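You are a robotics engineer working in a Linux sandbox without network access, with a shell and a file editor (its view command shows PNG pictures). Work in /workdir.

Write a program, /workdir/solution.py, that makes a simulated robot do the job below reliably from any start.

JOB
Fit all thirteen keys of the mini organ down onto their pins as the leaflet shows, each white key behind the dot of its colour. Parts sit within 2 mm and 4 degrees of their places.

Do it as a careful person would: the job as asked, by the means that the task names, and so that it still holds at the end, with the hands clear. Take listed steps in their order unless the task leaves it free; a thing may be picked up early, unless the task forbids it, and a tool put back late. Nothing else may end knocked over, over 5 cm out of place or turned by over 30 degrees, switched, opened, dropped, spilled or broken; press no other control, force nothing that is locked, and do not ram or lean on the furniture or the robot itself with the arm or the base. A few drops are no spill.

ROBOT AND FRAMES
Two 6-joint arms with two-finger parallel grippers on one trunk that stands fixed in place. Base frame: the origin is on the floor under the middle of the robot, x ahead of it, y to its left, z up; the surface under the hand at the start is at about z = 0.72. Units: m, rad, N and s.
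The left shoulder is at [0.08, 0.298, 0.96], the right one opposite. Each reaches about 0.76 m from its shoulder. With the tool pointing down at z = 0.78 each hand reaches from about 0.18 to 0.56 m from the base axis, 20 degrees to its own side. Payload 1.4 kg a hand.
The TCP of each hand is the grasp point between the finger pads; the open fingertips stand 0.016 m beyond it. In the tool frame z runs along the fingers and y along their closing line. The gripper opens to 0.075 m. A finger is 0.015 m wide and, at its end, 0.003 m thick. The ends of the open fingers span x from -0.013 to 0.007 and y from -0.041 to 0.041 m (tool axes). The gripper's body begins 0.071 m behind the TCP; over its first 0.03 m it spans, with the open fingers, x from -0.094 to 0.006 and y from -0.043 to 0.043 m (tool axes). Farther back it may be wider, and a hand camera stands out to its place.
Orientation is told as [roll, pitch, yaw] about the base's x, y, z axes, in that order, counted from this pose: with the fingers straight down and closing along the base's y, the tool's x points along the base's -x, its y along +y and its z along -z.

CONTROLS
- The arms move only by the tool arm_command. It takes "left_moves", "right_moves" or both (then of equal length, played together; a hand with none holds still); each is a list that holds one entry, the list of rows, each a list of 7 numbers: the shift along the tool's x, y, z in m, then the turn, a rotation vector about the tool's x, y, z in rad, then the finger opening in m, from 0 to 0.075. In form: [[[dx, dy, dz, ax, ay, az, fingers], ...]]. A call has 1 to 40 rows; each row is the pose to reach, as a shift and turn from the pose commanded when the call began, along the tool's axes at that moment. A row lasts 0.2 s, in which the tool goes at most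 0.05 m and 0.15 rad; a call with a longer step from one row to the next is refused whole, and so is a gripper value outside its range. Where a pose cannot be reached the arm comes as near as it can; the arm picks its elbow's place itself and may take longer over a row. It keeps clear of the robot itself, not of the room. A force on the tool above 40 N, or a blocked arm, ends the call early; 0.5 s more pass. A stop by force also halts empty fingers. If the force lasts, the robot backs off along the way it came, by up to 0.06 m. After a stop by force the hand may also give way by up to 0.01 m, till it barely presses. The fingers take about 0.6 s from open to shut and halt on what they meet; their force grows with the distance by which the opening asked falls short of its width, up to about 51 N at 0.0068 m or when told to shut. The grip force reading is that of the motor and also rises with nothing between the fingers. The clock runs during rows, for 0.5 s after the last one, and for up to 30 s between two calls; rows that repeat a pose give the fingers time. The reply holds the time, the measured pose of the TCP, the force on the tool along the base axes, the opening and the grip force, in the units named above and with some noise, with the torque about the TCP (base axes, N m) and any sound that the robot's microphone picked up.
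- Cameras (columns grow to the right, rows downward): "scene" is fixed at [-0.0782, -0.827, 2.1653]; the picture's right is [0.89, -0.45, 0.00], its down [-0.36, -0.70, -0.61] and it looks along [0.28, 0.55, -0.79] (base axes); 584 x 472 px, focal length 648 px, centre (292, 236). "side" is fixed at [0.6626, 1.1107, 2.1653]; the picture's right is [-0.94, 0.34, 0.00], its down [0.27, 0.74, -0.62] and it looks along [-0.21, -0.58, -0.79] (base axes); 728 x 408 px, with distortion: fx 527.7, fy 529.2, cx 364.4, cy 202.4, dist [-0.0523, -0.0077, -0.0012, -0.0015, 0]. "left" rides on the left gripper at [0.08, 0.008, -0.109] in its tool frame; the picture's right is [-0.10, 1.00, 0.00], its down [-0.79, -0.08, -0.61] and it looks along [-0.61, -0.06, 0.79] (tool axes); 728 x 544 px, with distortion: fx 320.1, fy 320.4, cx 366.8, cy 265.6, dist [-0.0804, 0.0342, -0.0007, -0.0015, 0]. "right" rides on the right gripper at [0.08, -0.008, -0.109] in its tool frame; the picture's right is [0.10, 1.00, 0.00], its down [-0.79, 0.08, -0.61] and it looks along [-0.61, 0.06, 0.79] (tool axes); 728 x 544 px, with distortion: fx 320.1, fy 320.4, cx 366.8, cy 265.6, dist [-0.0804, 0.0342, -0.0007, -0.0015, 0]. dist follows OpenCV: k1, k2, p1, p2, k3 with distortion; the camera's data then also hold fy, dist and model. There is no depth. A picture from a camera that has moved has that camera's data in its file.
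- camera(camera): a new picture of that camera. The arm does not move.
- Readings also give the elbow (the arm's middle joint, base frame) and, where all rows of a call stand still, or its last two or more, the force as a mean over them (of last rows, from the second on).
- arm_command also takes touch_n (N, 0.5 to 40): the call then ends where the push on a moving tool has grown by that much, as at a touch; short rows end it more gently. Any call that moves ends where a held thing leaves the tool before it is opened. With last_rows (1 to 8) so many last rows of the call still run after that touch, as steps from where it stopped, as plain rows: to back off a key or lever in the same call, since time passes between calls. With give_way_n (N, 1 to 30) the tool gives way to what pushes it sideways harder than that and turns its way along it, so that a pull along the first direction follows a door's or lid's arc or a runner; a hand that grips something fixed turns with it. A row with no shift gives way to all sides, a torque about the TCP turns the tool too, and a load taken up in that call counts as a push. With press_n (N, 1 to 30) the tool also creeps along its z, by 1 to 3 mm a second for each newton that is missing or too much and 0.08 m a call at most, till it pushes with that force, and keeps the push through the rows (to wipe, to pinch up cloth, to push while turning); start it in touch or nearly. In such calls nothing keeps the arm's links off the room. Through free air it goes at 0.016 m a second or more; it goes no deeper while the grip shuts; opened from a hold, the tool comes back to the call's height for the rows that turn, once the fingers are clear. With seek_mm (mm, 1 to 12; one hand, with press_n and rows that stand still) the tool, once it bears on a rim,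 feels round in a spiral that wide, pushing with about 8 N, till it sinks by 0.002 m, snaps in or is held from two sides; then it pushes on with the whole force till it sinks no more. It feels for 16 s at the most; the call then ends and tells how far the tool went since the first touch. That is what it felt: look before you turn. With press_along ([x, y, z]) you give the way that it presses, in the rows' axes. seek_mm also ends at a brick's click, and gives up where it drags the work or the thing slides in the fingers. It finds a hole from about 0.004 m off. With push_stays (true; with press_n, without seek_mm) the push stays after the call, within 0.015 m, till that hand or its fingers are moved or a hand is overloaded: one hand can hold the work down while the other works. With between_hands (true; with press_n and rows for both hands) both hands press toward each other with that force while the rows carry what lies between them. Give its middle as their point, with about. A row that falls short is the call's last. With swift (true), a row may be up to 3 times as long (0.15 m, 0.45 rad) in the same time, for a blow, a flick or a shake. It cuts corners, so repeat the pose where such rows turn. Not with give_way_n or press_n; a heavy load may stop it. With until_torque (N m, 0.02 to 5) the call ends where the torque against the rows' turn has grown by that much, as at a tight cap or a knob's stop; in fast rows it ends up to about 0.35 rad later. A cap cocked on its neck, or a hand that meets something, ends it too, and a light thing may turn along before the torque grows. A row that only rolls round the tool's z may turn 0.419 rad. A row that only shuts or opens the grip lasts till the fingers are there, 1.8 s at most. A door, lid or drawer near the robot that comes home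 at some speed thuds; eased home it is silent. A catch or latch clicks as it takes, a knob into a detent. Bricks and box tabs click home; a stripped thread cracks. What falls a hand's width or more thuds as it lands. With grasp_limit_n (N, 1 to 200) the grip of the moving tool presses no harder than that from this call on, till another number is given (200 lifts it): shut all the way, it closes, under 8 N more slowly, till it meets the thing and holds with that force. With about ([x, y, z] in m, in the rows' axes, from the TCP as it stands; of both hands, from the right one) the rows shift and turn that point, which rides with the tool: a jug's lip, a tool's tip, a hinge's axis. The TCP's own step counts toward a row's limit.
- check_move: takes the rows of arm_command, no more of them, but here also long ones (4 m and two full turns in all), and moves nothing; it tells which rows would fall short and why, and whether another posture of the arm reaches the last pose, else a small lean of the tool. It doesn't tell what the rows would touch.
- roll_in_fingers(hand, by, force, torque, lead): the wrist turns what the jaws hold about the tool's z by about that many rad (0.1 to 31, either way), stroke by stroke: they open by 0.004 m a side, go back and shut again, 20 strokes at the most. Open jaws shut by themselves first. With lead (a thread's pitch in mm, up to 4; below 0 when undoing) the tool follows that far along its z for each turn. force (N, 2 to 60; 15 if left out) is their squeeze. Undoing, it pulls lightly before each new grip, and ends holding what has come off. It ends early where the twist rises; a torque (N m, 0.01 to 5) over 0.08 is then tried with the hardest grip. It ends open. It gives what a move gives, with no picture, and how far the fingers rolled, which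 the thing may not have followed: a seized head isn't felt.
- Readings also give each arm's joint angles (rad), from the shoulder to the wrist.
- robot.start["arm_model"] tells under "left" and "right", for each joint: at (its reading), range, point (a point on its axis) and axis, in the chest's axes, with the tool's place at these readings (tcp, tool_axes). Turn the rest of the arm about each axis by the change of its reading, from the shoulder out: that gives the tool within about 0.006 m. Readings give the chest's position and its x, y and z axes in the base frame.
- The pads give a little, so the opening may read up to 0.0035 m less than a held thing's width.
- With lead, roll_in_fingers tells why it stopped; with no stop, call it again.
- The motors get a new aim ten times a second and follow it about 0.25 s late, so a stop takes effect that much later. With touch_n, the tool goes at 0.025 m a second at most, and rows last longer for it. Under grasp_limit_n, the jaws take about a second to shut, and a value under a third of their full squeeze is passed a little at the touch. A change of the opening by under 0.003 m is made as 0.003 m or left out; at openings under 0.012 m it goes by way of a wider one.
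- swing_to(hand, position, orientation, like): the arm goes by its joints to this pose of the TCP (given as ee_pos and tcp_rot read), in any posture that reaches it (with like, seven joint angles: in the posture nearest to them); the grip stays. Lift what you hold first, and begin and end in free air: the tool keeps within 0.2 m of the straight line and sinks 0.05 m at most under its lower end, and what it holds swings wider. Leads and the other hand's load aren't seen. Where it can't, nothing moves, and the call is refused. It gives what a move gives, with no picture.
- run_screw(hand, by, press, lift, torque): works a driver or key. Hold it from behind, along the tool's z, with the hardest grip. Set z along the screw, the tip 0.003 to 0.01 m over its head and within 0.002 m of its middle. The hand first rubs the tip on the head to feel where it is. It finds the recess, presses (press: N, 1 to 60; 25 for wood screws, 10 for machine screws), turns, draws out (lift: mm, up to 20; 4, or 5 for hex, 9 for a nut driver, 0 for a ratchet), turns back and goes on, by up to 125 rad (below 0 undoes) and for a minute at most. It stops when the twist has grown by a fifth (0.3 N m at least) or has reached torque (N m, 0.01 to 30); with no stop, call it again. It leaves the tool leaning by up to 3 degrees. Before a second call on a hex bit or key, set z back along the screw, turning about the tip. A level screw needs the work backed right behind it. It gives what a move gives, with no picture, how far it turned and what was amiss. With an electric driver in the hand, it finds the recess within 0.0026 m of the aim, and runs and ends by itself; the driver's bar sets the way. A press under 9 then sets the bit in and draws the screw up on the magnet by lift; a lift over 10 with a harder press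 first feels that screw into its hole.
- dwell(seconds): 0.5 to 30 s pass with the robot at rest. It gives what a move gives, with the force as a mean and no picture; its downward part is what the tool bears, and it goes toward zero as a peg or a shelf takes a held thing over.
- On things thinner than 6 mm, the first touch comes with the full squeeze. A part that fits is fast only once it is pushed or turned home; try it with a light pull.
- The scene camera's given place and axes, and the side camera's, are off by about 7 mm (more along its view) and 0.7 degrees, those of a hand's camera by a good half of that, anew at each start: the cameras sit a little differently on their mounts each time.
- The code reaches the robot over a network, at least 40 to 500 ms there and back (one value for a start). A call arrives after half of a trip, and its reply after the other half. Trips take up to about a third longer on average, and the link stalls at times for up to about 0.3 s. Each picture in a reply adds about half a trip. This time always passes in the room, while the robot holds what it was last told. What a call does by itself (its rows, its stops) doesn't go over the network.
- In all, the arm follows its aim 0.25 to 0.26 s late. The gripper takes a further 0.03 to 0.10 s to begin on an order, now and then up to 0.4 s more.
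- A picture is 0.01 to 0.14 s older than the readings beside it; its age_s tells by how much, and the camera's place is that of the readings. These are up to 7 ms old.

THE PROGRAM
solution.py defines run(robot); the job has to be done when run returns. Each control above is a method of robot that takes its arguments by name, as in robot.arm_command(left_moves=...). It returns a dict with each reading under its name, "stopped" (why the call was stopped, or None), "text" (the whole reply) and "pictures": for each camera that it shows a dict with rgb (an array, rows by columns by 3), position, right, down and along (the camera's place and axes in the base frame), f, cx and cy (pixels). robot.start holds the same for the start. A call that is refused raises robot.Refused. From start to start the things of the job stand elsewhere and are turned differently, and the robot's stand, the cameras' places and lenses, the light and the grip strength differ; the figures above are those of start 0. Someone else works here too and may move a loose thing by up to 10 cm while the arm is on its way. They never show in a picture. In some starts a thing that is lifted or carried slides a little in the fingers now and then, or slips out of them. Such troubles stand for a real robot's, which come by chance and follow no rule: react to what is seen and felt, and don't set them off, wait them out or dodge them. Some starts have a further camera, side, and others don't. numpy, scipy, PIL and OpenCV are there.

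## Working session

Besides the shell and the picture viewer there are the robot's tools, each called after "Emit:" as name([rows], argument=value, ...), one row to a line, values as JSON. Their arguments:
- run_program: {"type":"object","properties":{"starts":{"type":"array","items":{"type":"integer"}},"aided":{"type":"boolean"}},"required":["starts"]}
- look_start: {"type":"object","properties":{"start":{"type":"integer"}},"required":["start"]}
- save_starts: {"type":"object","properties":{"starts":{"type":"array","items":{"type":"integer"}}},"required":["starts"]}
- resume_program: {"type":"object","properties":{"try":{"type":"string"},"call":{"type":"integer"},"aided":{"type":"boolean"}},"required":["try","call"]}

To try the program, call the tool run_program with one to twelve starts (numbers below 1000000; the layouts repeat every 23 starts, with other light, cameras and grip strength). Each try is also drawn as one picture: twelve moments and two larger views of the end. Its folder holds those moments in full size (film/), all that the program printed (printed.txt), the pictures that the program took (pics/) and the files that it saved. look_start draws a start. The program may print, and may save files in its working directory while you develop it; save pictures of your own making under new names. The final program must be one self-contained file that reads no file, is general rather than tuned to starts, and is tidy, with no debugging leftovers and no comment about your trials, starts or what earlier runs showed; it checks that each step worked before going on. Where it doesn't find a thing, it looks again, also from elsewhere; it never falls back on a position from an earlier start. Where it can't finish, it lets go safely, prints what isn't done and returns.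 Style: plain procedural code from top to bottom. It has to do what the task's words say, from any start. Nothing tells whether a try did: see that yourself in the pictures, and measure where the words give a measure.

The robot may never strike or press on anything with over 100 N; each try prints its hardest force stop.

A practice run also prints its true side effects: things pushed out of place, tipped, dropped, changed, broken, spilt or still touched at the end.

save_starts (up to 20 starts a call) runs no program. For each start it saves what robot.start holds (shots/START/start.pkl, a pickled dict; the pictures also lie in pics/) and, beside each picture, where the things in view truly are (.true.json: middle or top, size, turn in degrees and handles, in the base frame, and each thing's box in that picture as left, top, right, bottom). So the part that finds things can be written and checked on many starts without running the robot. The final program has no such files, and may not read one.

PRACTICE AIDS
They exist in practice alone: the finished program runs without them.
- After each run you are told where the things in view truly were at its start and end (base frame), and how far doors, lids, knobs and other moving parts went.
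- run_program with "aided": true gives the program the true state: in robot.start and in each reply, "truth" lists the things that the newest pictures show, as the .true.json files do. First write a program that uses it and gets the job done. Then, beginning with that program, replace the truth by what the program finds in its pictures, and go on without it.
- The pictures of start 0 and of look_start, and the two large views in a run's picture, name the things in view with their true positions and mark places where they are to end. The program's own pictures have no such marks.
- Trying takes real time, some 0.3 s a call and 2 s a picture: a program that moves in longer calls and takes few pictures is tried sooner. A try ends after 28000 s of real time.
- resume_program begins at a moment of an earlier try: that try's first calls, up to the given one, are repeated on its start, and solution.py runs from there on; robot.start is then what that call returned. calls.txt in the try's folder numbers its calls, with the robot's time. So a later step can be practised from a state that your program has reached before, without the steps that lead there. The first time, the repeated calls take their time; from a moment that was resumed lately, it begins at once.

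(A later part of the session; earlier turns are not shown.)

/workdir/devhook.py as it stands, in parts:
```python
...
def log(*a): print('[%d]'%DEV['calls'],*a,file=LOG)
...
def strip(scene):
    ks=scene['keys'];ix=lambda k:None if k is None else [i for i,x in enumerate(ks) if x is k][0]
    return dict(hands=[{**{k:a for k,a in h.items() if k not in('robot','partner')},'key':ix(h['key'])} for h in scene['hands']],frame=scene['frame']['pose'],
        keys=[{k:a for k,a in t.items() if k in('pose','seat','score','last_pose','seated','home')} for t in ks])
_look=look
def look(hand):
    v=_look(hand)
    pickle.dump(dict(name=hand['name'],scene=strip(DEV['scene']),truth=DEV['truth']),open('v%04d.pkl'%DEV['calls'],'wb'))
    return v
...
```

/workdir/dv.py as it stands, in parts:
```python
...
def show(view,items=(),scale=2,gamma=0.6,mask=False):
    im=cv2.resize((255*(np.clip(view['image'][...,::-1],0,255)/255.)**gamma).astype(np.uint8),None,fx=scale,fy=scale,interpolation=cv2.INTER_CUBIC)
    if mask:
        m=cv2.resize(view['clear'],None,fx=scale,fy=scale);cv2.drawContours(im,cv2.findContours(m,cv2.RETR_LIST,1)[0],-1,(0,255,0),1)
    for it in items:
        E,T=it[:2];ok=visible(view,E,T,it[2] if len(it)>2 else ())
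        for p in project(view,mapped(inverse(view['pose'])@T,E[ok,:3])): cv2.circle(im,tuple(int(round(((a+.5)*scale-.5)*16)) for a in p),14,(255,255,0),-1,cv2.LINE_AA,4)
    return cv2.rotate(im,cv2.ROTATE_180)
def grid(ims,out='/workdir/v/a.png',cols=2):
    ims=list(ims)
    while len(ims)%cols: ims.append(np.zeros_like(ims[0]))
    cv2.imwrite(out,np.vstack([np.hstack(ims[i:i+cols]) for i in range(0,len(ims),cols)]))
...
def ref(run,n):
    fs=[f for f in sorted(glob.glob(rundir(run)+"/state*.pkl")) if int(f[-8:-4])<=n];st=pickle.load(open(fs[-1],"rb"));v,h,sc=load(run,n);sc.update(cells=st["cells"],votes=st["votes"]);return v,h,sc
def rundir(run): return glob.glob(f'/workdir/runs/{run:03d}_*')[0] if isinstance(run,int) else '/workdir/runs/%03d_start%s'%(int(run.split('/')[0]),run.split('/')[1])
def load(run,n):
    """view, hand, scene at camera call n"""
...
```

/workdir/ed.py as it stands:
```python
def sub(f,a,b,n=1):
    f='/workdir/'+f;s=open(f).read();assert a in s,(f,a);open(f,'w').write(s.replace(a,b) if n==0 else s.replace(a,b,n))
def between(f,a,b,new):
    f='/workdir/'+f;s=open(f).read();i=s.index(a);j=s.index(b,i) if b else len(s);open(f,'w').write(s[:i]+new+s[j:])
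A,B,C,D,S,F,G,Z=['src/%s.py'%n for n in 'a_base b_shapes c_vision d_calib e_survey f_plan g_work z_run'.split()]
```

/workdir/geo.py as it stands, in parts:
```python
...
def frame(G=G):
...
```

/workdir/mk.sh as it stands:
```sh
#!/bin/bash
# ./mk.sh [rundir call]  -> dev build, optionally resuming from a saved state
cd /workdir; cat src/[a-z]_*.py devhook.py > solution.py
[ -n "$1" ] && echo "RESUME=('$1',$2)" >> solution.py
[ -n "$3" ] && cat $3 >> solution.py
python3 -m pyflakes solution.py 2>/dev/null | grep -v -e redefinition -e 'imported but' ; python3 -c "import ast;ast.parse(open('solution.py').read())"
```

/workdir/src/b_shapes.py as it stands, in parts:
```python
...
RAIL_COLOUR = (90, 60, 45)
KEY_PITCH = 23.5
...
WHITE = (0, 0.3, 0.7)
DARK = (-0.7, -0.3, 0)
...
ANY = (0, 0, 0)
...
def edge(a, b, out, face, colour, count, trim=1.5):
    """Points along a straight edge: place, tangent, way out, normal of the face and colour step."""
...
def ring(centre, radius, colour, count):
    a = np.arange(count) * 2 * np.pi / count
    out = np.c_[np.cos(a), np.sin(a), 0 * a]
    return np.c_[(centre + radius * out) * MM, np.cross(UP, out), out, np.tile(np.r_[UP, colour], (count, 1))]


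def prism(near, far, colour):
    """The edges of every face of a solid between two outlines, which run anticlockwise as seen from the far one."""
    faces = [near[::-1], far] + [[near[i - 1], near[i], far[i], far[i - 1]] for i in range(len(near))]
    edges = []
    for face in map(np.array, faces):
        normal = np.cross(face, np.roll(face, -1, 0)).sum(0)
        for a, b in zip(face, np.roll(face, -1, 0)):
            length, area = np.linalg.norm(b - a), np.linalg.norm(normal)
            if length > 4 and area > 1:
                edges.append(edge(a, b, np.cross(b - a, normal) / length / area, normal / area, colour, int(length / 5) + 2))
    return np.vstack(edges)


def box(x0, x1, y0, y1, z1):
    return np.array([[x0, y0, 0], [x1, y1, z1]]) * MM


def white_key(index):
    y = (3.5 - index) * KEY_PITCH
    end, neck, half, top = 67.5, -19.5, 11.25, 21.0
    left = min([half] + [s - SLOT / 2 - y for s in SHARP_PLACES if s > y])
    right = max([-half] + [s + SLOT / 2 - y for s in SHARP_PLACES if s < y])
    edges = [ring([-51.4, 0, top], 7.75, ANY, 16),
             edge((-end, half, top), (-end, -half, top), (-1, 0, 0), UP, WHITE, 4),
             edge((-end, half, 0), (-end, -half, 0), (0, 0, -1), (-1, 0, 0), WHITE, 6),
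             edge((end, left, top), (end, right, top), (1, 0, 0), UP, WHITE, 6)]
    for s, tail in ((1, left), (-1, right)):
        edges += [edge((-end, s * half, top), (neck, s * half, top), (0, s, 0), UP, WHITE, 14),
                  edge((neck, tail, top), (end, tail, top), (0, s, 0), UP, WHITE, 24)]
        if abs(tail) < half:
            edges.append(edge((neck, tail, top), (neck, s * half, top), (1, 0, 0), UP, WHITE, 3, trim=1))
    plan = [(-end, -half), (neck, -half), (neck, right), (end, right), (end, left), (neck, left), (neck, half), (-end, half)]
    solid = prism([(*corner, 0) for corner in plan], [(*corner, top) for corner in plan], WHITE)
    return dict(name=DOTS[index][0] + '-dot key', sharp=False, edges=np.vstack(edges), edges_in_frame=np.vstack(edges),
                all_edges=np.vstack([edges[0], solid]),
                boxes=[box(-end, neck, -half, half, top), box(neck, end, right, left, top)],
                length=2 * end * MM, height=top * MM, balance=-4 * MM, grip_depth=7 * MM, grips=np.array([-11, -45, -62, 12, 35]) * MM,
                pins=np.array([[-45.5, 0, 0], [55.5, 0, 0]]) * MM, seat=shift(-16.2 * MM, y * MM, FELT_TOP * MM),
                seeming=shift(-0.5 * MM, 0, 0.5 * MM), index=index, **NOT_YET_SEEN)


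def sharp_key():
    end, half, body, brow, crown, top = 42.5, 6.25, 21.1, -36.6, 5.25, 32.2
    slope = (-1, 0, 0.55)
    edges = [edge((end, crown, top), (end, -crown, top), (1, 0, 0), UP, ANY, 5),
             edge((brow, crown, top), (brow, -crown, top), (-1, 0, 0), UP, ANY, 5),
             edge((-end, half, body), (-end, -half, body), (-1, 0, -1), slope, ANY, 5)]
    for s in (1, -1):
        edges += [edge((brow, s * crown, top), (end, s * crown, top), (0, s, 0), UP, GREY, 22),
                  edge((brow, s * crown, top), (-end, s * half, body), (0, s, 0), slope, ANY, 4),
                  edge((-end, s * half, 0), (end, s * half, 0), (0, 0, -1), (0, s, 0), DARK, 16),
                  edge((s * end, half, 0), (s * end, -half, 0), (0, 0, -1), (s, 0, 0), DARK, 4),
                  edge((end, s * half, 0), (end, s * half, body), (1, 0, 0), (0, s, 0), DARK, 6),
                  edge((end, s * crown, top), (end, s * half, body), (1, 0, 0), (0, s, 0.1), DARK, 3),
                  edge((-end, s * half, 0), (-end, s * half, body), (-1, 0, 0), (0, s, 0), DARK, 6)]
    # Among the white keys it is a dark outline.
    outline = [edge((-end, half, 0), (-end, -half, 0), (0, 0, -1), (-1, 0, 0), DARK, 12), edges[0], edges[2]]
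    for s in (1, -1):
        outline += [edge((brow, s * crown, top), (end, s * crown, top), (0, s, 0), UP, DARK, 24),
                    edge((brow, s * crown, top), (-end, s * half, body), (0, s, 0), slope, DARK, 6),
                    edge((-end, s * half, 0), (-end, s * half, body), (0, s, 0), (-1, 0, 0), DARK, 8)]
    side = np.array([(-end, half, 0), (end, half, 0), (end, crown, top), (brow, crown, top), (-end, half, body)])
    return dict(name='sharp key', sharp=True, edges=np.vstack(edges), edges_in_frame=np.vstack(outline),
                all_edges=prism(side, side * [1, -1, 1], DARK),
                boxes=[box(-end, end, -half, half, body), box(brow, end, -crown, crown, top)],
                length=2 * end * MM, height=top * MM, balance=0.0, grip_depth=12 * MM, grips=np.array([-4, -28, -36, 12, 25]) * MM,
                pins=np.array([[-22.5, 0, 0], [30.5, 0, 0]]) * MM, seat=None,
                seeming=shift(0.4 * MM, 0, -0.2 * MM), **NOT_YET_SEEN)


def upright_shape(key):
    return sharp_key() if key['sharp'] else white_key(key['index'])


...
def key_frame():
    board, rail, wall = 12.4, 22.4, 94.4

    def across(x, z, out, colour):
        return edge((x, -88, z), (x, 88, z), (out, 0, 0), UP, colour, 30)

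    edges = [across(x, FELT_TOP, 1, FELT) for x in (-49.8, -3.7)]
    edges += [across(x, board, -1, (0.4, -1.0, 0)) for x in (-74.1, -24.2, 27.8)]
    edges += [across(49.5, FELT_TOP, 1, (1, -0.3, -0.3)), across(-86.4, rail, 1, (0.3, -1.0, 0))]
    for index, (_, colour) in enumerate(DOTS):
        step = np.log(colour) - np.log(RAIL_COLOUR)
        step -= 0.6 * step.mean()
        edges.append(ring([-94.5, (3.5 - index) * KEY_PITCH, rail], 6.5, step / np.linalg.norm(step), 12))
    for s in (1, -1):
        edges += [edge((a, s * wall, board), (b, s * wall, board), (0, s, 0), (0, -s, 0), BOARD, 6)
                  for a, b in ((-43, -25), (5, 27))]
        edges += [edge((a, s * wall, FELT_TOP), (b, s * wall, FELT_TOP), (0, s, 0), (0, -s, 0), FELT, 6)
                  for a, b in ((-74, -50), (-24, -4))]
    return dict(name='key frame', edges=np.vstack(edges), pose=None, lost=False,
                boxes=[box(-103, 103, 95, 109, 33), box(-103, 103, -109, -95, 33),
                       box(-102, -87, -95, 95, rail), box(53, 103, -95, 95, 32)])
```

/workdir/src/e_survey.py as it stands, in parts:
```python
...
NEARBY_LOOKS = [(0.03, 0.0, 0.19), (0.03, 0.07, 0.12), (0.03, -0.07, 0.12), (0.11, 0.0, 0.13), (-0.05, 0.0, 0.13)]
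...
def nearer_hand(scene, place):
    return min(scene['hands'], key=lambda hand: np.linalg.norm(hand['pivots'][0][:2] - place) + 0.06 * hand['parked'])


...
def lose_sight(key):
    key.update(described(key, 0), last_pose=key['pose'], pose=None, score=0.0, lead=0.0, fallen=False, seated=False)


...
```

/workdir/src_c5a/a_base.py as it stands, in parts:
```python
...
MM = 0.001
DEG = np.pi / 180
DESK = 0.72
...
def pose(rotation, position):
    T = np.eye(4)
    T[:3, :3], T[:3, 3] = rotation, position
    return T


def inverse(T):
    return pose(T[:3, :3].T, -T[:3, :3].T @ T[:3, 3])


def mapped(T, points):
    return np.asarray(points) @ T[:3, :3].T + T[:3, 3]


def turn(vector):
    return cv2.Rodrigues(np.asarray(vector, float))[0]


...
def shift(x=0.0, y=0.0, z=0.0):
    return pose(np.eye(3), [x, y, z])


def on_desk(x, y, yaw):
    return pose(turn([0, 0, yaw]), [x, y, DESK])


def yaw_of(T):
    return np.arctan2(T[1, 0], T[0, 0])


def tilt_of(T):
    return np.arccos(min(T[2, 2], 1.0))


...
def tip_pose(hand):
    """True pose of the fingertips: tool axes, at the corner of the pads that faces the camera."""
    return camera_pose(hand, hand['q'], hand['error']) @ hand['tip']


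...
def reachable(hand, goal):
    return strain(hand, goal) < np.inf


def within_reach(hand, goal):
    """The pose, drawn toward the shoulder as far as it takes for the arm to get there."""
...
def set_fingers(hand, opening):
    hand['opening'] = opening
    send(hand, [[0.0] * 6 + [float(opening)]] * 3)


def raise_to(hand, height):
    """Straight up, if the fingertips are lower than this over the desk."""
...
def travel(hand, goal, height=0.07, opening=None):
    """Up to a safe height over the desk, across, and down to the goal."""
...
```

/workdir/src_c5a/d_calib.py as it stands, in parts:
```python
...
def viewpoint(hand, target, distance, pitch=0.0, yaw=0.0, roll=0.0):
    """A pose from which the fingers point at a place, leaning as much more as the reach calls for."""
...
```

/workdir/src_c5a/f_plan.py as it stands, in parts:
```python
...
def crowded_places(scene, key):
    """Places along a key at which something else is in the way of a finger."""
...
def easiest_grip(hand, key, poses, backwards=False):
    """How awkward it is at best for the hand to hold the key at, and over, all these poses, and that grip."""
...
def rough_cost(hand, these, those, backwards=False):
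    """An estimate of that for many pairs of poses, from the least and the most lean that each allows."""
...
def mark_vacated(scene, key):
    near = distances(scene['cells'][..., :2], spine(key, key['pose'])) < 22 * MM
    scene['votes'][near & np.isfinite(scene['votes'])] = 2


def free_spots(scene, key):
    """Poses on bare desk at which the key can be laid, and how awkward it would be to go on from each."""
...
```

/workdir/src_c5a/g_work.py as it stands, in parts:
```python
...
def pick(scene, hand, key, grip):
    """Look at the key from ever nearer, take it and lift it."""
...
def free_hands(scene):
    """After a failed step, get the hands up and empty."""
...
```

View /workdir/v/a.png

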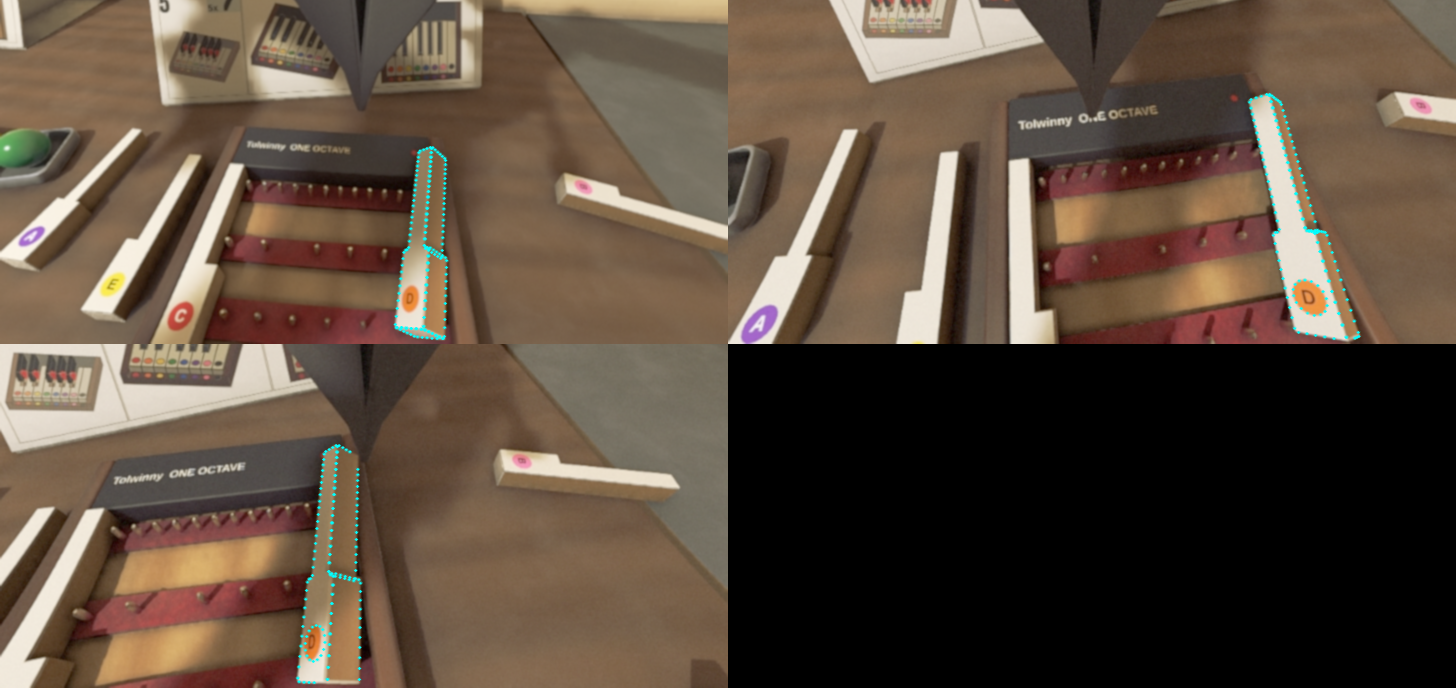

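```bash
cd /workdir && sed -i "s/if k in('pose','seat','score','last_pose','seated','home')}/if k in('pose','seat','score','last_pose','seated','home','quarters','fallen','lead')}/" devhook.py && cat > x2.py <<'EOF'
# data collection: drop keys and look at them
DROPS=[]
def fit_all(scene):
    rng=np.random.default_rng(SEED)
    for i,where,roll in DROPS:
        key=scene['keys'][i]
        try:
            mark_vacated(scene,key);key['crowded']=crowded_places(scene,key)
            c,grip,hand=min(((*easiest_grip(h,key,[key['pose']],b),h) for h in scene['hands'] for b in (False,True)),key=lambda x:x[0])
            pick(scene,hand,key,grip)
            if where is None:
                spots,costs=free_spots(scene,key);costs+=rough_cost(hand,spots,spots,hand['grip'][0,0]>0)
                T=next(s for s in spots[np.argsort(costs)[:3000:5]] if reachable(hand,shift(z=.05)@s@pose(turn([roll*DEG,0,0]),[0,0,0])@hand['grip']))
                T=shift(z=.025 if roll else .06)@T
            else:
                T=scene['frame']['pose']@pose(turn([0,0,where[2]*DEG+np.pi*(hand['grip'][0,0]>0)]),[where[0]*MM,where[1]*MM,.065])
            T=T@pose(turn([roll*DEG,0,0]),[0,0,0])
            travel(hand,within_reach(hand,T@hand['grip']),.1)
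            key['pose']=tip_pose(hand)@inverse(hand['grip']);hand['key']=None
            set_fingers(hand,hand['gap']+.012);raise_to(hand,.14);lose_sight(key)
            log('NOTE drop',i,where,roll)
            for x,y,d in NEARBY_LOOKS:
                place=key['last_pose'][:2,3]+[x,y];h=nearer_hand(scene,place);g=viewpoint(h,[*place,DESK],d,pitch=.15)
                if g is not None: travel(h,g,height=.1,opening=0.0);look(h);log('NOTE view',i)
        except Trouble as t: log('TROUBLE',t);free_hands(scene)
EOF
for s in 13 14 15 16 17 19 20 22 9; do echo $s $(grep STATE runs/027_start$s/log.txt | awk '{print $1}' | tr '\n' ' '); done; cp x2.py x2a.py; cat >> x2a.py <<'EOF'
SEED=1
DROPS=[(0,None,60),(8,None,40),(3,(-20,-30,10),0),(9,(-30,40,-10),0),(6,None,-60),(10,None,0),(5,(-100,60,25),0)]
EOF
./mk.sh 027_start22 62 x2a.py
```

```text
13 [63] [110] [148] [181] [211] [239] [272] [320] [350] [379] [426] [453] [481]
14 [62] [92] [129] [161] [191] [219] [249] [281] [348] [375] [418] [445] [491]
15 [61] [89] [121] [153] [190] [218] [248] [300] [334] [369] [398] [443] [489]
16 [63] [93] [146] [174] [226] [258] [291] [321] [355] [398] [440] [500] [533]
17 [62] [94] [146] [177] [209] [244] [285] [318] [353] [410] [451] [484] [524]
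19 [63] [91] [139] [169] [218] [252] [283] [313] [348] [380] [412] [451] [482]
20 [63] [93] [126] [156] [187] [215] [249] [281] [311] [360] [493] [536] [566]
22 [62] [90] [120] [148] [177] [205] [236] [268] [300] [328] [357] [384] [425]
9 [62] [90] [124] [154] [202] [232] [262] [294] [343] [373] [402] [432] [461]
```

Emit:
resume_program(try="027_start22", call=62, aided=true)

```text
start 22: the program crashed; ended at 156 s after 33 calls; force stops 0; side effects: ok sharp3 is still touched; picture: runs/029_start22/film.png
truly, at the start (base frame, m): red-dot key middle [0.322, 0.387, 0.73], turned -104.0 degrees; orange-dot key middle [0.51, -0.048, 0.73], turned -93.0 degrees; yellow-dot key middle [0.515, 0.264, 0.73], turned -95.0 degrees; green-dot key middle [0.34, -0.15, 0.73], turned -84.0 degrees; blue-dot key middle [0.342, -0.055, 0.73], turned -75.0 degrees; purple-dot key middle [0.486, 0.395, 0.73], turned -58.0 degrees; pink-dot key middle [0.52, -0.161, 0.73], turned -69.0 degrees; black-dot key middle [0.305, 0.269, 0.73], turned -90.0 degrees; sharp key middle [0.287, 0.208, 0.736], turned -70.0 degrees; sharp key middle [0.276, 0.134, 0.736], turned -84.0 degrees; sharp key middle [0.274, 0.097, 0.736], turned -88.0 degrees; sharp key middle [0.276, 0.052, 0.736], turned -99.0 degrees; sharp key middle [0.266, 0.006, 0.736], turned -96.0 degrees; key frame middle [0.472, 0.1, 0.736], turned -90.0 degrees; album tin middle [0.298, 0.505, 0.728], turned -6.0 degrees; badge box middle [0.413, 0.505, 0.728], turned 7.0 degrees
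truly, at the end (base frame, m): red-dot key middle [0.344, 0.374, 0.73], turned -57.0 degrees; orange-dot key middle [0.51, -0.048, 0.73], turned -93.0 degrees; yellow-dot key middle [0.515, 0.264, 0.73], turned -95.0 degrees; green-dot key middle [0.34, -0.15, 0.73], turned -84.0 degrees; blue-dot key middle [0.342, -0.055, 0.73], turned -75.0 degrees; purple-dot key middle [0.486, 0.395, 0.73], turned -58.0 degrees; pink-dot key middle [0.52, -0.161, 0.73], turned -69.0 degrees; black-dot key middle [0.305, 0.269, 0.73], turned -90.0 degrees; sharp key middle [0.287, 0.208, 0.736], turned -70.0 degrees; sharp key middle [0.276, 0.134, 0.736], turned -84.0 degrees; sharp key middle [0.275, 0.098, 0.794], turned -88.0 degrees; sharp key middle [0.276, 0.052, 0.736], turned -99.0 degrees; sharp key middle [0.266, 0.006, 0.736], turned -96.0 degrees; key frame middle [0.472, 0.1, 0.736], turned -90.0 degrees; album tin middle [0.298, 0.505, 0.728], turned -6.0 degrees; badge box middle [0.413, 0.505, 0.728], turned 7.0 degrees
truly, parts that move: brown mailer right inner wall turns from 90 (shut) to 0 (open) degrees: 0 at the start, 0 to 0 on the way, 0 at the end
Traceback (most recent call last):
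  File "solution.py", line 1639, in run
    try: _run(robot)
         ~~~~^^^^^^^
  File "solution.py", line 1556, in run
    fit_all(scene)
    ~~~~~~~^^^^^^^
  File "solution.py", line 1654, in fit_all
    spots,costs=free_spots(scene,key);costs+=rough_cost(hand,spots,spots,hand['grip'][0,0]>0)
                ~~~~~~~~~~^^^^^^^^^^^
  File "solution.py", line 1222, in free_spots
    seat = frame['pose'] @ key['seat']
           ~~~~~~~~~~~~~~^~~~~~~~~~~~~
ValueError: matmul: Input operand 1 does not have enough dimensions (has 0, gufunc core with signature (n?,k),(k,m?)->(n?,m?) requires 1)
```

```bash
cd /workdir && sed -i "s/^    rng=np.random.default_rng(SEED)/    for k in scene['keys']: k['seat']=shift() if k['seat'] is None else k['seat']/" x2.py && cp x2.py x2a.py; cat >> x2a.py <<'EOF'
DROPS=[(0,None,65),(8,None,40),(3,(-20,-30,10),0),(9,(-30,40,-10),0),(6,None,-65),(10,None,0),(5,(-100,60,25),0)]
EOF
./mk.sh 027_start22 62 x2a.py
```

```text
(no output)
```

Emit:
resume_program(try="027_start22", call=62, aided=true)

```text
start 22: the program ran to its end; ended at 338 s after 177 calls; force stops 0; side effects: none; picture: runs/030_start22/film.png
truly, at the start (base frame, m): red-dot key middle [0.322, 0.387, 0.73], turned -104.0 degrees; orange-dot key middle [0.51, -0.048, 0.73], turned -93.0 degrees; yellow-dot key middle [0.515, 0.264, 0.73], turned -95.0 degrees; green-dot key middle [0.34, -0.15, 0.73], turned -84.0 degrees; blue-dot key middle [0.342, -0.055, 0.73], turned -75.0 degrees; purple-dot key middle [0.486, 0.395, 0.73], turned -58.0 degrees; pink-dot key middle [0.52, -0.161, 0.73], turned -69.0 degrees; black-dot key middle [0.305, 0.269, 0.73], turned -90.0 degrees; sharp key middle [0.287, 0.208, 0.736], turned -70.0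 degrees; sharp key middle [0.276, 0.134, 0.736], turned -84.0 degrees; sharp key middle [0.274, 0.097, 0.736], turned -88.0 degrees; sharp key middle [0.276, 0.052, 0.736], turned -99.0 degrees; sharp key middle [0.266, 0.006, 0.736], turned -96.0 degrees; key frame middle [0.472, 0.1, 0.736], turned -90.0 degrees; album tin middle [0.298, 0.505, 0.728], turned -6.0 degrees; badge box middle [0.413, 0.505, 0.728], turned 7.0 degrees
truly, at the end (base frame, m): red-dot key middle [0.346, 0.403, 0.73], turned -63.0 degrees; orange-dot key middle [0.51, -0.048, 0.73], turned -93.0 degrees; yellow-dot key middle [0.515, 0.264, 0.73], turned -95.0 degrees; green-dot key middle [0.452, 0.067, 0.753], turned 101.0 degrees; blue-dot key middle [0.342, -0.055, 0.73], turned -75.0 degrees; purple-dot key middle [0.364, 0.156, 0.745], turned -180.0 degrees; pink-dot key middle [0.504, -0.141, 0.73], turned -50.0 degrees; black-dot key middle [0.305, 0.268, 0.73], turned -90.0 degrees; sharp key middle [0.329, 0.309, 0.726], turned 80.0 degrees; sharp key middle [0.347, 0.078, 0.726], turned 178.0 degrees; sharp key middle [0.42, -0.092, 0.736], turned -92.0 degrees; sharp key middle [0.276, 0.052, 0.736], turned -99.0 degrees; sharp key middle [0.266, 0.006, 0.736], turned -96.0 degrees; album tin middle [0.298, 0.505, 0.728], turned -6.0 degrees; badge box middle [0.413, 0.505, 0.728], turned 7.0 degrees; brown mailer right inner wall middle [0.373, 0.631, 0.721], turned to 0.0 degrees (shut 90.0, open 0.0)
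truly, parts that move: brown mailer right inner wall turns from 90 (shut) to 0 (open) degrees: 0 at the start, 0 to 0 on the way, 0 at the end
Not fitted: red-dot key, orange-dot key, yellow-dot key, green-dot key, blue-dot key, purple-dot key, pink-dot key, black-dot key, sharp key, sharp key, sharp key, sharp key, sharp key.
```

```bash
cd /workdir && grep -E "NOTE|TROUBLE|SEEN" runs/030_start22/log.txt | cut -c1-150 | grep -v "NOTE view" | head -40; grep "NOTE view" runs/030_start22/log.txt | awk '{printf "%s:%s ", $1,$4}'; cat > t35.py <<'EOF'
from dv import *
import re
run=sys.argv[1];D=rundir(run);V={}
for l in open(D+'/log.txt'):
    m=re.match(r'\[(\d+)\] NOTE view (\d+)',l)
    if m: V.setdefault(int(m[2]),[]).append(int(m[1]))
ims=[]
for i,ns in V.items():
    for n in ns[:3]:
        v,h,sc=load(run,n);ims.append(cv2.resize(show(v,scale=1)[200:,60:660],None,fx=.8,fy=.8,interpolation=cv2.INTER_AREA))
grid(ims,cols=3)
EOF
python3 t35.py 30/22
```

```text
[76] NOTE drop 0 None 65
[78] SEEN red-dot key [0.346, 0.403, 0.73] -63.0 tilt 0 prev [ 322.  387.  730. -104.    0.]
[100] NOTE drop 8 None 40
[102] SEEN sharp key [0.42, -0.091, 0.736] -92.0 tilt 0 prev [266.   6. 736. -96.   0.]
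[126] NOTE drop 3 (-20, -30, 10) 0
[128] SEEN green-dot key [0.452, 0.067, 0.753] 101.0 tilt 7 prev [ 340. -150.  730.  -84.    0.]
[151] NOTE drop 9 (-30, 40, -10) 0
[154] SEEN sharp key [0.347, 0.078, 0.726] 177.0 tilt 90 prev [420. -91. 736. -92.   0.]
[178] NOTE drop 6 None -65
[180] SEEN pink-dot key [0.504, -0.141, 0.73] -50.0 tilt 0 prev [ 520. -161.  730.  -69.    0.]
[203] NOTE drop 10 None 0
[205] SEEN sharp key [0.329, 0.309, 0.726] 80.0 tilt 90 prev [347.  78. 726. 177.  90.]
[227] NOTE drop 5 (-100, 60, 25) 0
[229] SEEN purple-dot key [0.364, 0.156, 0.745] -180.0 tilt 91 prev [486. 395. 730. -58.   0.]
[78]:0 [80]:0 [82]:0 [84]:0 [86]:0 [102]:8 [104]:8 [106]:8 [108]:8 [110]:8 [128]:3 [130]:3 [132]:3 [134]:3 [136]:3 [154]:9 [156]:9 [158]:9 [160]:9 [162]:9 [180]:6 [182]:6 [184]:6 [186]:6 [188]:6 [205]:10 [207]:10 [209]:10 [211]:10 [213]:10 [229]:5 [231]:5 [233]:5 [235]:5 [237]:5 
```

View /workdir/v/a.png

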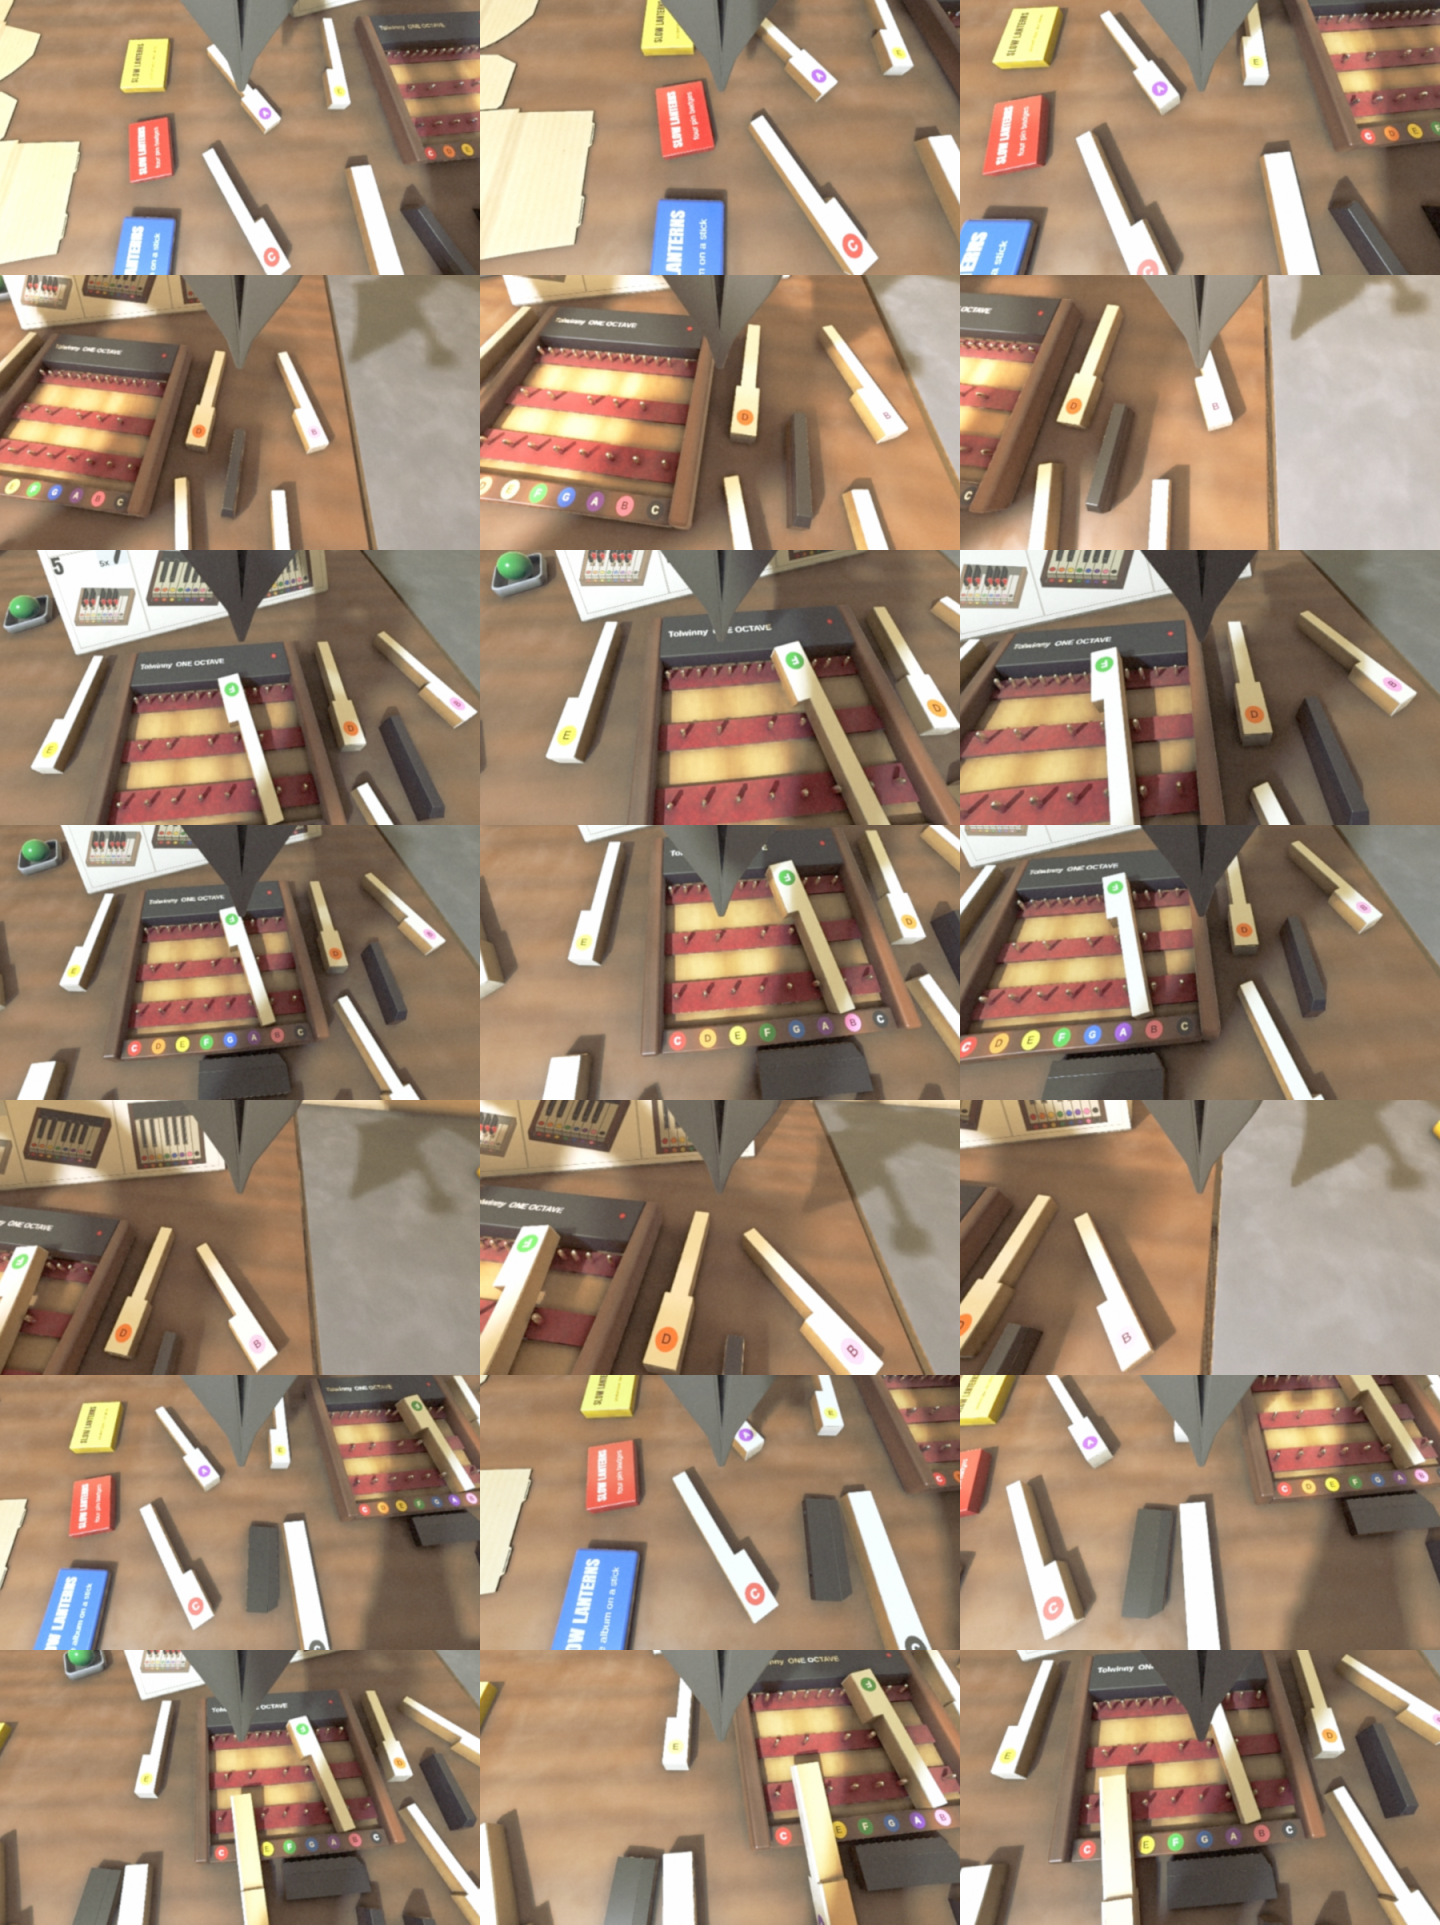

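```bash
cd /workdir && cp x2.py x2a.py; cat >> x2a.py <<'EOF'
DROPS=[(8,(-40,50,0),0),(9,(5,-40,3),0),(10,(-105,-60,15),0),(11,None,0),(12,(10,95,5),0)]
EOF
./mk.sh 027_start13 350 x2a.py
```

```text
(no output)
```

Emit:
resume_program(try="027_start13", call=350, aided=true)

```text
start 13: the program ran to its end; ended at 756 s after 127 calls; force stops 0; side effects: none; picture: runs/031_start13/film.png
truly, at the start (base frame, m): red-dot key middle [0.418, 0.205, 0.73], turned -102.0 degrees; orange-dot key middle [0.541, -0.201, 0.73], turned -91.0 degrees; yellow-dot key middle [0.568, 0.105, 0.73], turned -92.0 degrees; green-dot key middle [0.389, -0.296, 0.73], turned -91.0 degrees; blue-dot key middle [0.355, -0.228, 0.73], turned -91.0 degrees; purple-dot key middle [0.573, 0.197, 0.73], turned -76.0 degrees; pink-dot key middle [0.553, -0.312, 0.73], turned 55.0 degrees; black-dot key middle [0.379, 0.129, 0.73], turned -101.0 degrees; sharp key middle [0.352, 0.06, 0.736], turned -76.0 degrees; sharp key middle [0.316, 0.011, 0.736], turned -78.0 degrees; sharp key middle [0.314, -0.035, 0.736], turned -103.0 degrees; sharp key middle [0.319, -0.091, 0.736], turned -98.0 degrees; sharp key middle [0.307, -0.165, 0.736], turned 130.0 degrees; key frame middle [0.522, -0.05, 0.736], turned -90.0 degrees; album tin middle [0.348, 0.355, 0.728], turned -6.0 degrees; badge box middle [0.463, 0.355, 0.728], turned 7.0 degrees
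truly, at the end (base frame, m): red-dot key middle [0.506, 0.032, 0.746], turned -90.0 degrees; orange-dot key middle [0.506, 0.009, 0.746], turned -90.0 degrees; yellow-dot key middle [0.506, -0.015, 0.746], turned -90.0 degrees; green-dot key middle [0.506, -0.038, 0.746], turned -90.0 degrees; blue-dot key middle [0.506, -0.062, 0.746], turned -90.0 degrees; purple-dot key middle [0.506, -0.085, 0.746], turned -90.0 degrees; pink-dot key middle [0.506, -0.109, 0.746], turned -90.0 degrees; black-dot key middle [0.505, -0.132, 0.746], turned -90.0 degrees; sharp key middle [0.337, -0.013, 0.736], turned -89.0 degrees; sharp key middle [0.459, 0.017, 0.773], turned -90.0 degrees; sharp key middle [0.383, -0.053, 0.738], turned -180.0 degrees; sharp key middle [0.343, 0.033, 0.736], turned -127.0 degrees; sharp key middle [0.444, -0.019, 0.773], turned 95.0 degrees; album tin middle [0.348, 0.355, 0.728], turned -6.0 degrees; badge box middle [0.463, 0.355, 0.728], turned 7.0 degrees; brown mailer right inner wall middle [0.423, 0.481, 0.721], turned to 0.0 degrees (shut 90.0, open 0.0)
truly, parts that move: brown mailer right inner wall turns from 90 (shut) to 0 (open) degrees: 0 at the start, 0 to 0 on the way, 0 at the end
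Not fitted: sharp key, sharp key, sharp key, sharp key, sharp key.
```

```bash
cd /workdir && cp x2.py x2a.py; cat >> x2a.py <<'EOF'
DROPS=[(4,(-16,-12,0),0),(5,(-30,-105,-20),0),(6,(-60,50,30),0),(7,(-30,-55,5),35),(8,None,25),(9,None,-20),(10,(-20,-60,0),0)]
EOF
./mk.sh 027_start17 209 x2a.py
```

```text
(no output)
```

Emit:
resume_program(try="027_start17", call=209, aided=true)

```text
start 17: the program ran to its end; ended at 531 s after 171 calls; force stops 0; side effects: none; picture: runs/032_start17/film.png
truly, at the start (base frame, m): red-dot key middle [0.376, 0.342, 0.73], turned -57.0 degrees; orange-dot key middle [0.527, -0.138, 0.73], turned -106.0 degrees; yellow-dot key middle [0.561, 0.221, 0.73], turned -100.0 degrees; green-dot key middle [0.346, -0.23, 0.73], turned -89.0 degrees; blue-dot key middle [0.355, -0.126, 0.73], turned -78.0 degrees; purple-dot key middle [0.539, 0.303, 0.73], turned -103.0 degrees; pink-dot key middle [0.516, -0.222, 0.73], turned -74.0 degrees; black-dot key middle [0.381, 0.197, 0.73], turned -91.0 degrees; sharp key middle [0.363, 0.144, 0.736], turned 110.0 degrees; sharp key middle [0.317, 0.095, 0.736], turned -95.0 degrees; sharp key middle [0.347, 0.058, 0.736], turned -92.0 degrees; sharp key middle [0.347, 0.012, 0.736], turned -85.0 degrees; sharp key middle [0.329, -0.051, 0.736], turned -92.0 degrees; key frame middle [0.522, 0.05, 0.736], turned -90.0 degrees; album tin middle [0.348, 0.455, 0.728], turned -6.0 degrees
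truly, at the end (base frame, m): red-dot key middle [0.506, 0.132, 0.746], turned -90.0 degrees; orange-dot key middle [0.506, 0.109, 0.746], turned -90.0 degrees; yellow-dot key middle [0.506, 0.085, 0.746], turned -90.0 degrees; green-dot key middle [0.506, 0.062, 0.746], turned -90.0 degrees; blue-dot key middle [0.476, 0.058, 0.767], turned 90.0 degrees; purple-dot key middle [0.443, -0.019, 0.753], turned -85.0 degrees; pink-dot key middle [0.41, 0.011, 0.759], turned -77.0 degrees; black-dot key middle [0.36, 0.116, 0.742], turned -101.0 degrees; sharp key middle [0.299, 0.239, 0.726], turned 146.0 degrees; sharp key middle [0.317, 0.095, 0.736], turned -95.0 degrees; sharp key middle [0.351, 0.213, 0.736], turned -90.0 degrees; sharp key middle [0.347, 0.012, 0.736], turned -85.0 degrees; sharp key middle [0.475, 0.001, 0.757], turned -84.0 degrees; album tin middle [0.348, 0.455, 0.728], turned -6.0 degrees; badge box middle [0.463, 0.455, 0.728], turned 7.0 degrees; brown mailer right inner wall middle [0.423, 0.581, 0.721], turned to 0.0 degrees (shut 90.0, open 0.0)
truly, parts that move: brown mailer right inner wall turns from 90 (shut) to 0 (open) degrees: 0 at the start, 0 to 0 on the way, 0 at the end
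Not fitted: blue-dot key, purple-dot key, pink-dot key, black-dot key, sharp key, sharp key, sharp key, sharp key, sharp key.
```

```bash
cd /workdir && cat > e1.py <<'EOF'
from ed import *
between(B,'def prism(','def box(','''def prism(near, far, colours):
    """The edges of every face of a solid between two outlines, which run anticlockwise as seen from the far one.

    The colours are those of the far face, of the side that closes the outline, and of all the rest."""
    faces = [far] + [[near[i - 1], near[i], far[i], far[i - 1]] for i in range(len(near))] + [near[::-1]]
    edges = []
    for index, face in enumerate(map(np.array, faces)):
        normal = np.cross(face, np.roll(face, -1, 0)).sum(0)
        for a, b in zip(face, np.roll(face, -1, 0)):
            length, area = np.linalg.norm(b - a), np.linalg.norm(normal)
            if length > 4 and area > 1:
                out = np.cross(b - a, normal) / length / area
                edges.append(edge(a, b, out, normal / area, colours[min(index, 2)], int(length / 5) + 2))
    return np.vstack(edges)


def contrast(colour, background):
    step = np.log(colour) - np.log(background)
    step -= 0.6 * step.mean()
    return step / np.linalg.norm(step)


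''')
sub(B,"[(*corner, top) for corner in plan], WHITE)","[(*corner, top) for corner in plan], (WHITE, WHITE, ANY))")
sub(B,"prism(side, side * [1, -1, 1], DARK)","prism(side, side * [1, -1, 1], [DARK] * 3)")
sub(B,"""        step = np.log(colour) - np.log(RAIL_COLOUR)
        step -= 0.6 * step.mean()
        edges.append(ring([-94.5, (3.5 - index) * KEY_PITCH, rail], 6.5, step / np.linalg.norm(step), 12))""",
"""        edges.append(ring([-94.5, (3.5 - index) * KEY_PITCH, rail], 6.5, contrast(colour, RAIL_COLOUR), 12))""")
EOF
python3 e1.py; cat > t36.py <<'EOF'
from dv import *
import re,time
def cases():
    out=[('27/18',1,[105,108,110])]
    for run in ('30/22','31/13','32/17'):
        V={}
        for l in open(rundir(run)+'/log.txt'):
            m=re.match(r'\[(\d+)\] NOTE view (\d+)',l)
            if m: V.setdefault(int(m[2]),[]).append(int(m[1]))
        out+=[(run,i,ns) for i,ns in V.items()]
    return out
TF={'27/18':None,'30/22':(.472,.1),'31/13':(.522,-.05),'32/17':(.522,.05)}
def truths(run,ns,name,frame):
    out=[]
    for n in ns:
        th=pickle.load(open(rundir(run)+'/v%04d.pkl'%n,'rb'))['truth']
        f=[t for t in th if t['name']=='key frame']
        if f and TF[run] is None: TF[run]=f[0]['centre'][:2]
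        out+=[t for t in th if t['name']==name and t not in out]
    M=frame@inverse(on_desk(*TF[run],0))
    return [(mapped(M,t['centre']),t['yaw']+90+yaw_of(frame)/DEG,t.get('tilt',0)) for t in out]
def judge(key,T,tr):
    c=mapped(T,[0,0,upright_shape(key)['height']/2]);t=min(tr,key=lambda t:np.linalg.norm(t[0]-c))
    return np.linalg.norm(t[0]-c)*1e3,tilt_of(T)/DEG-t[2],(yaw_of(T)/DEG-t[1]+180)%360-180
if __name__=='__main__':
    ims=[]
    for run,i,ns in cases():
        if run=='27/18': continue
        v,h,sc=ref(run,ns[0]);k=sc['keys'][i];tr=truths(run,ns,k['name'],sc['frame']['pose'])
        t=min(tr,key=lambda t:np.linalg.norm(t[0][:2]-k['last_pose'][:2,3]));print(run,i,t[0]*1e3,t[1:],'from',k['last_pose'][:3,3]*1e3)
        if run!='30/22': ims.append(cv2.resize(show(v,scale=1)[200:,110:610],None,fx=.8,fy=.8,interpolation=cv2.INTER_AREA))
    grid(ims,cols=4)
EOF
python3 t36.py | head -30
```

```text
Traceback (most recent call last):
  File "/workdir/t36.py", line 29, in <module>
    v,h,sc=ref(run,ns[0]);k=sc['keys'][i];tr=truths(run,ns,k['name'],sc['frame']['pose'])
           ~~~^^^^^^^^^^^
  File "/workdir/dv.py", line 39, in ref
    fs=[f for f in sorted(glob.glob(rundir(run)+"/state*.pkl")) if int(f[-8:-4])<=n];st=pickle.load(open(fs[-1],"rb"));v,h,sc=load(run,n);sc.update(cells=st["cells"],votes=st["votes"]);return v,h,sc
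                                                                                                         ~~^^^^
IndexError: list index out of range
```

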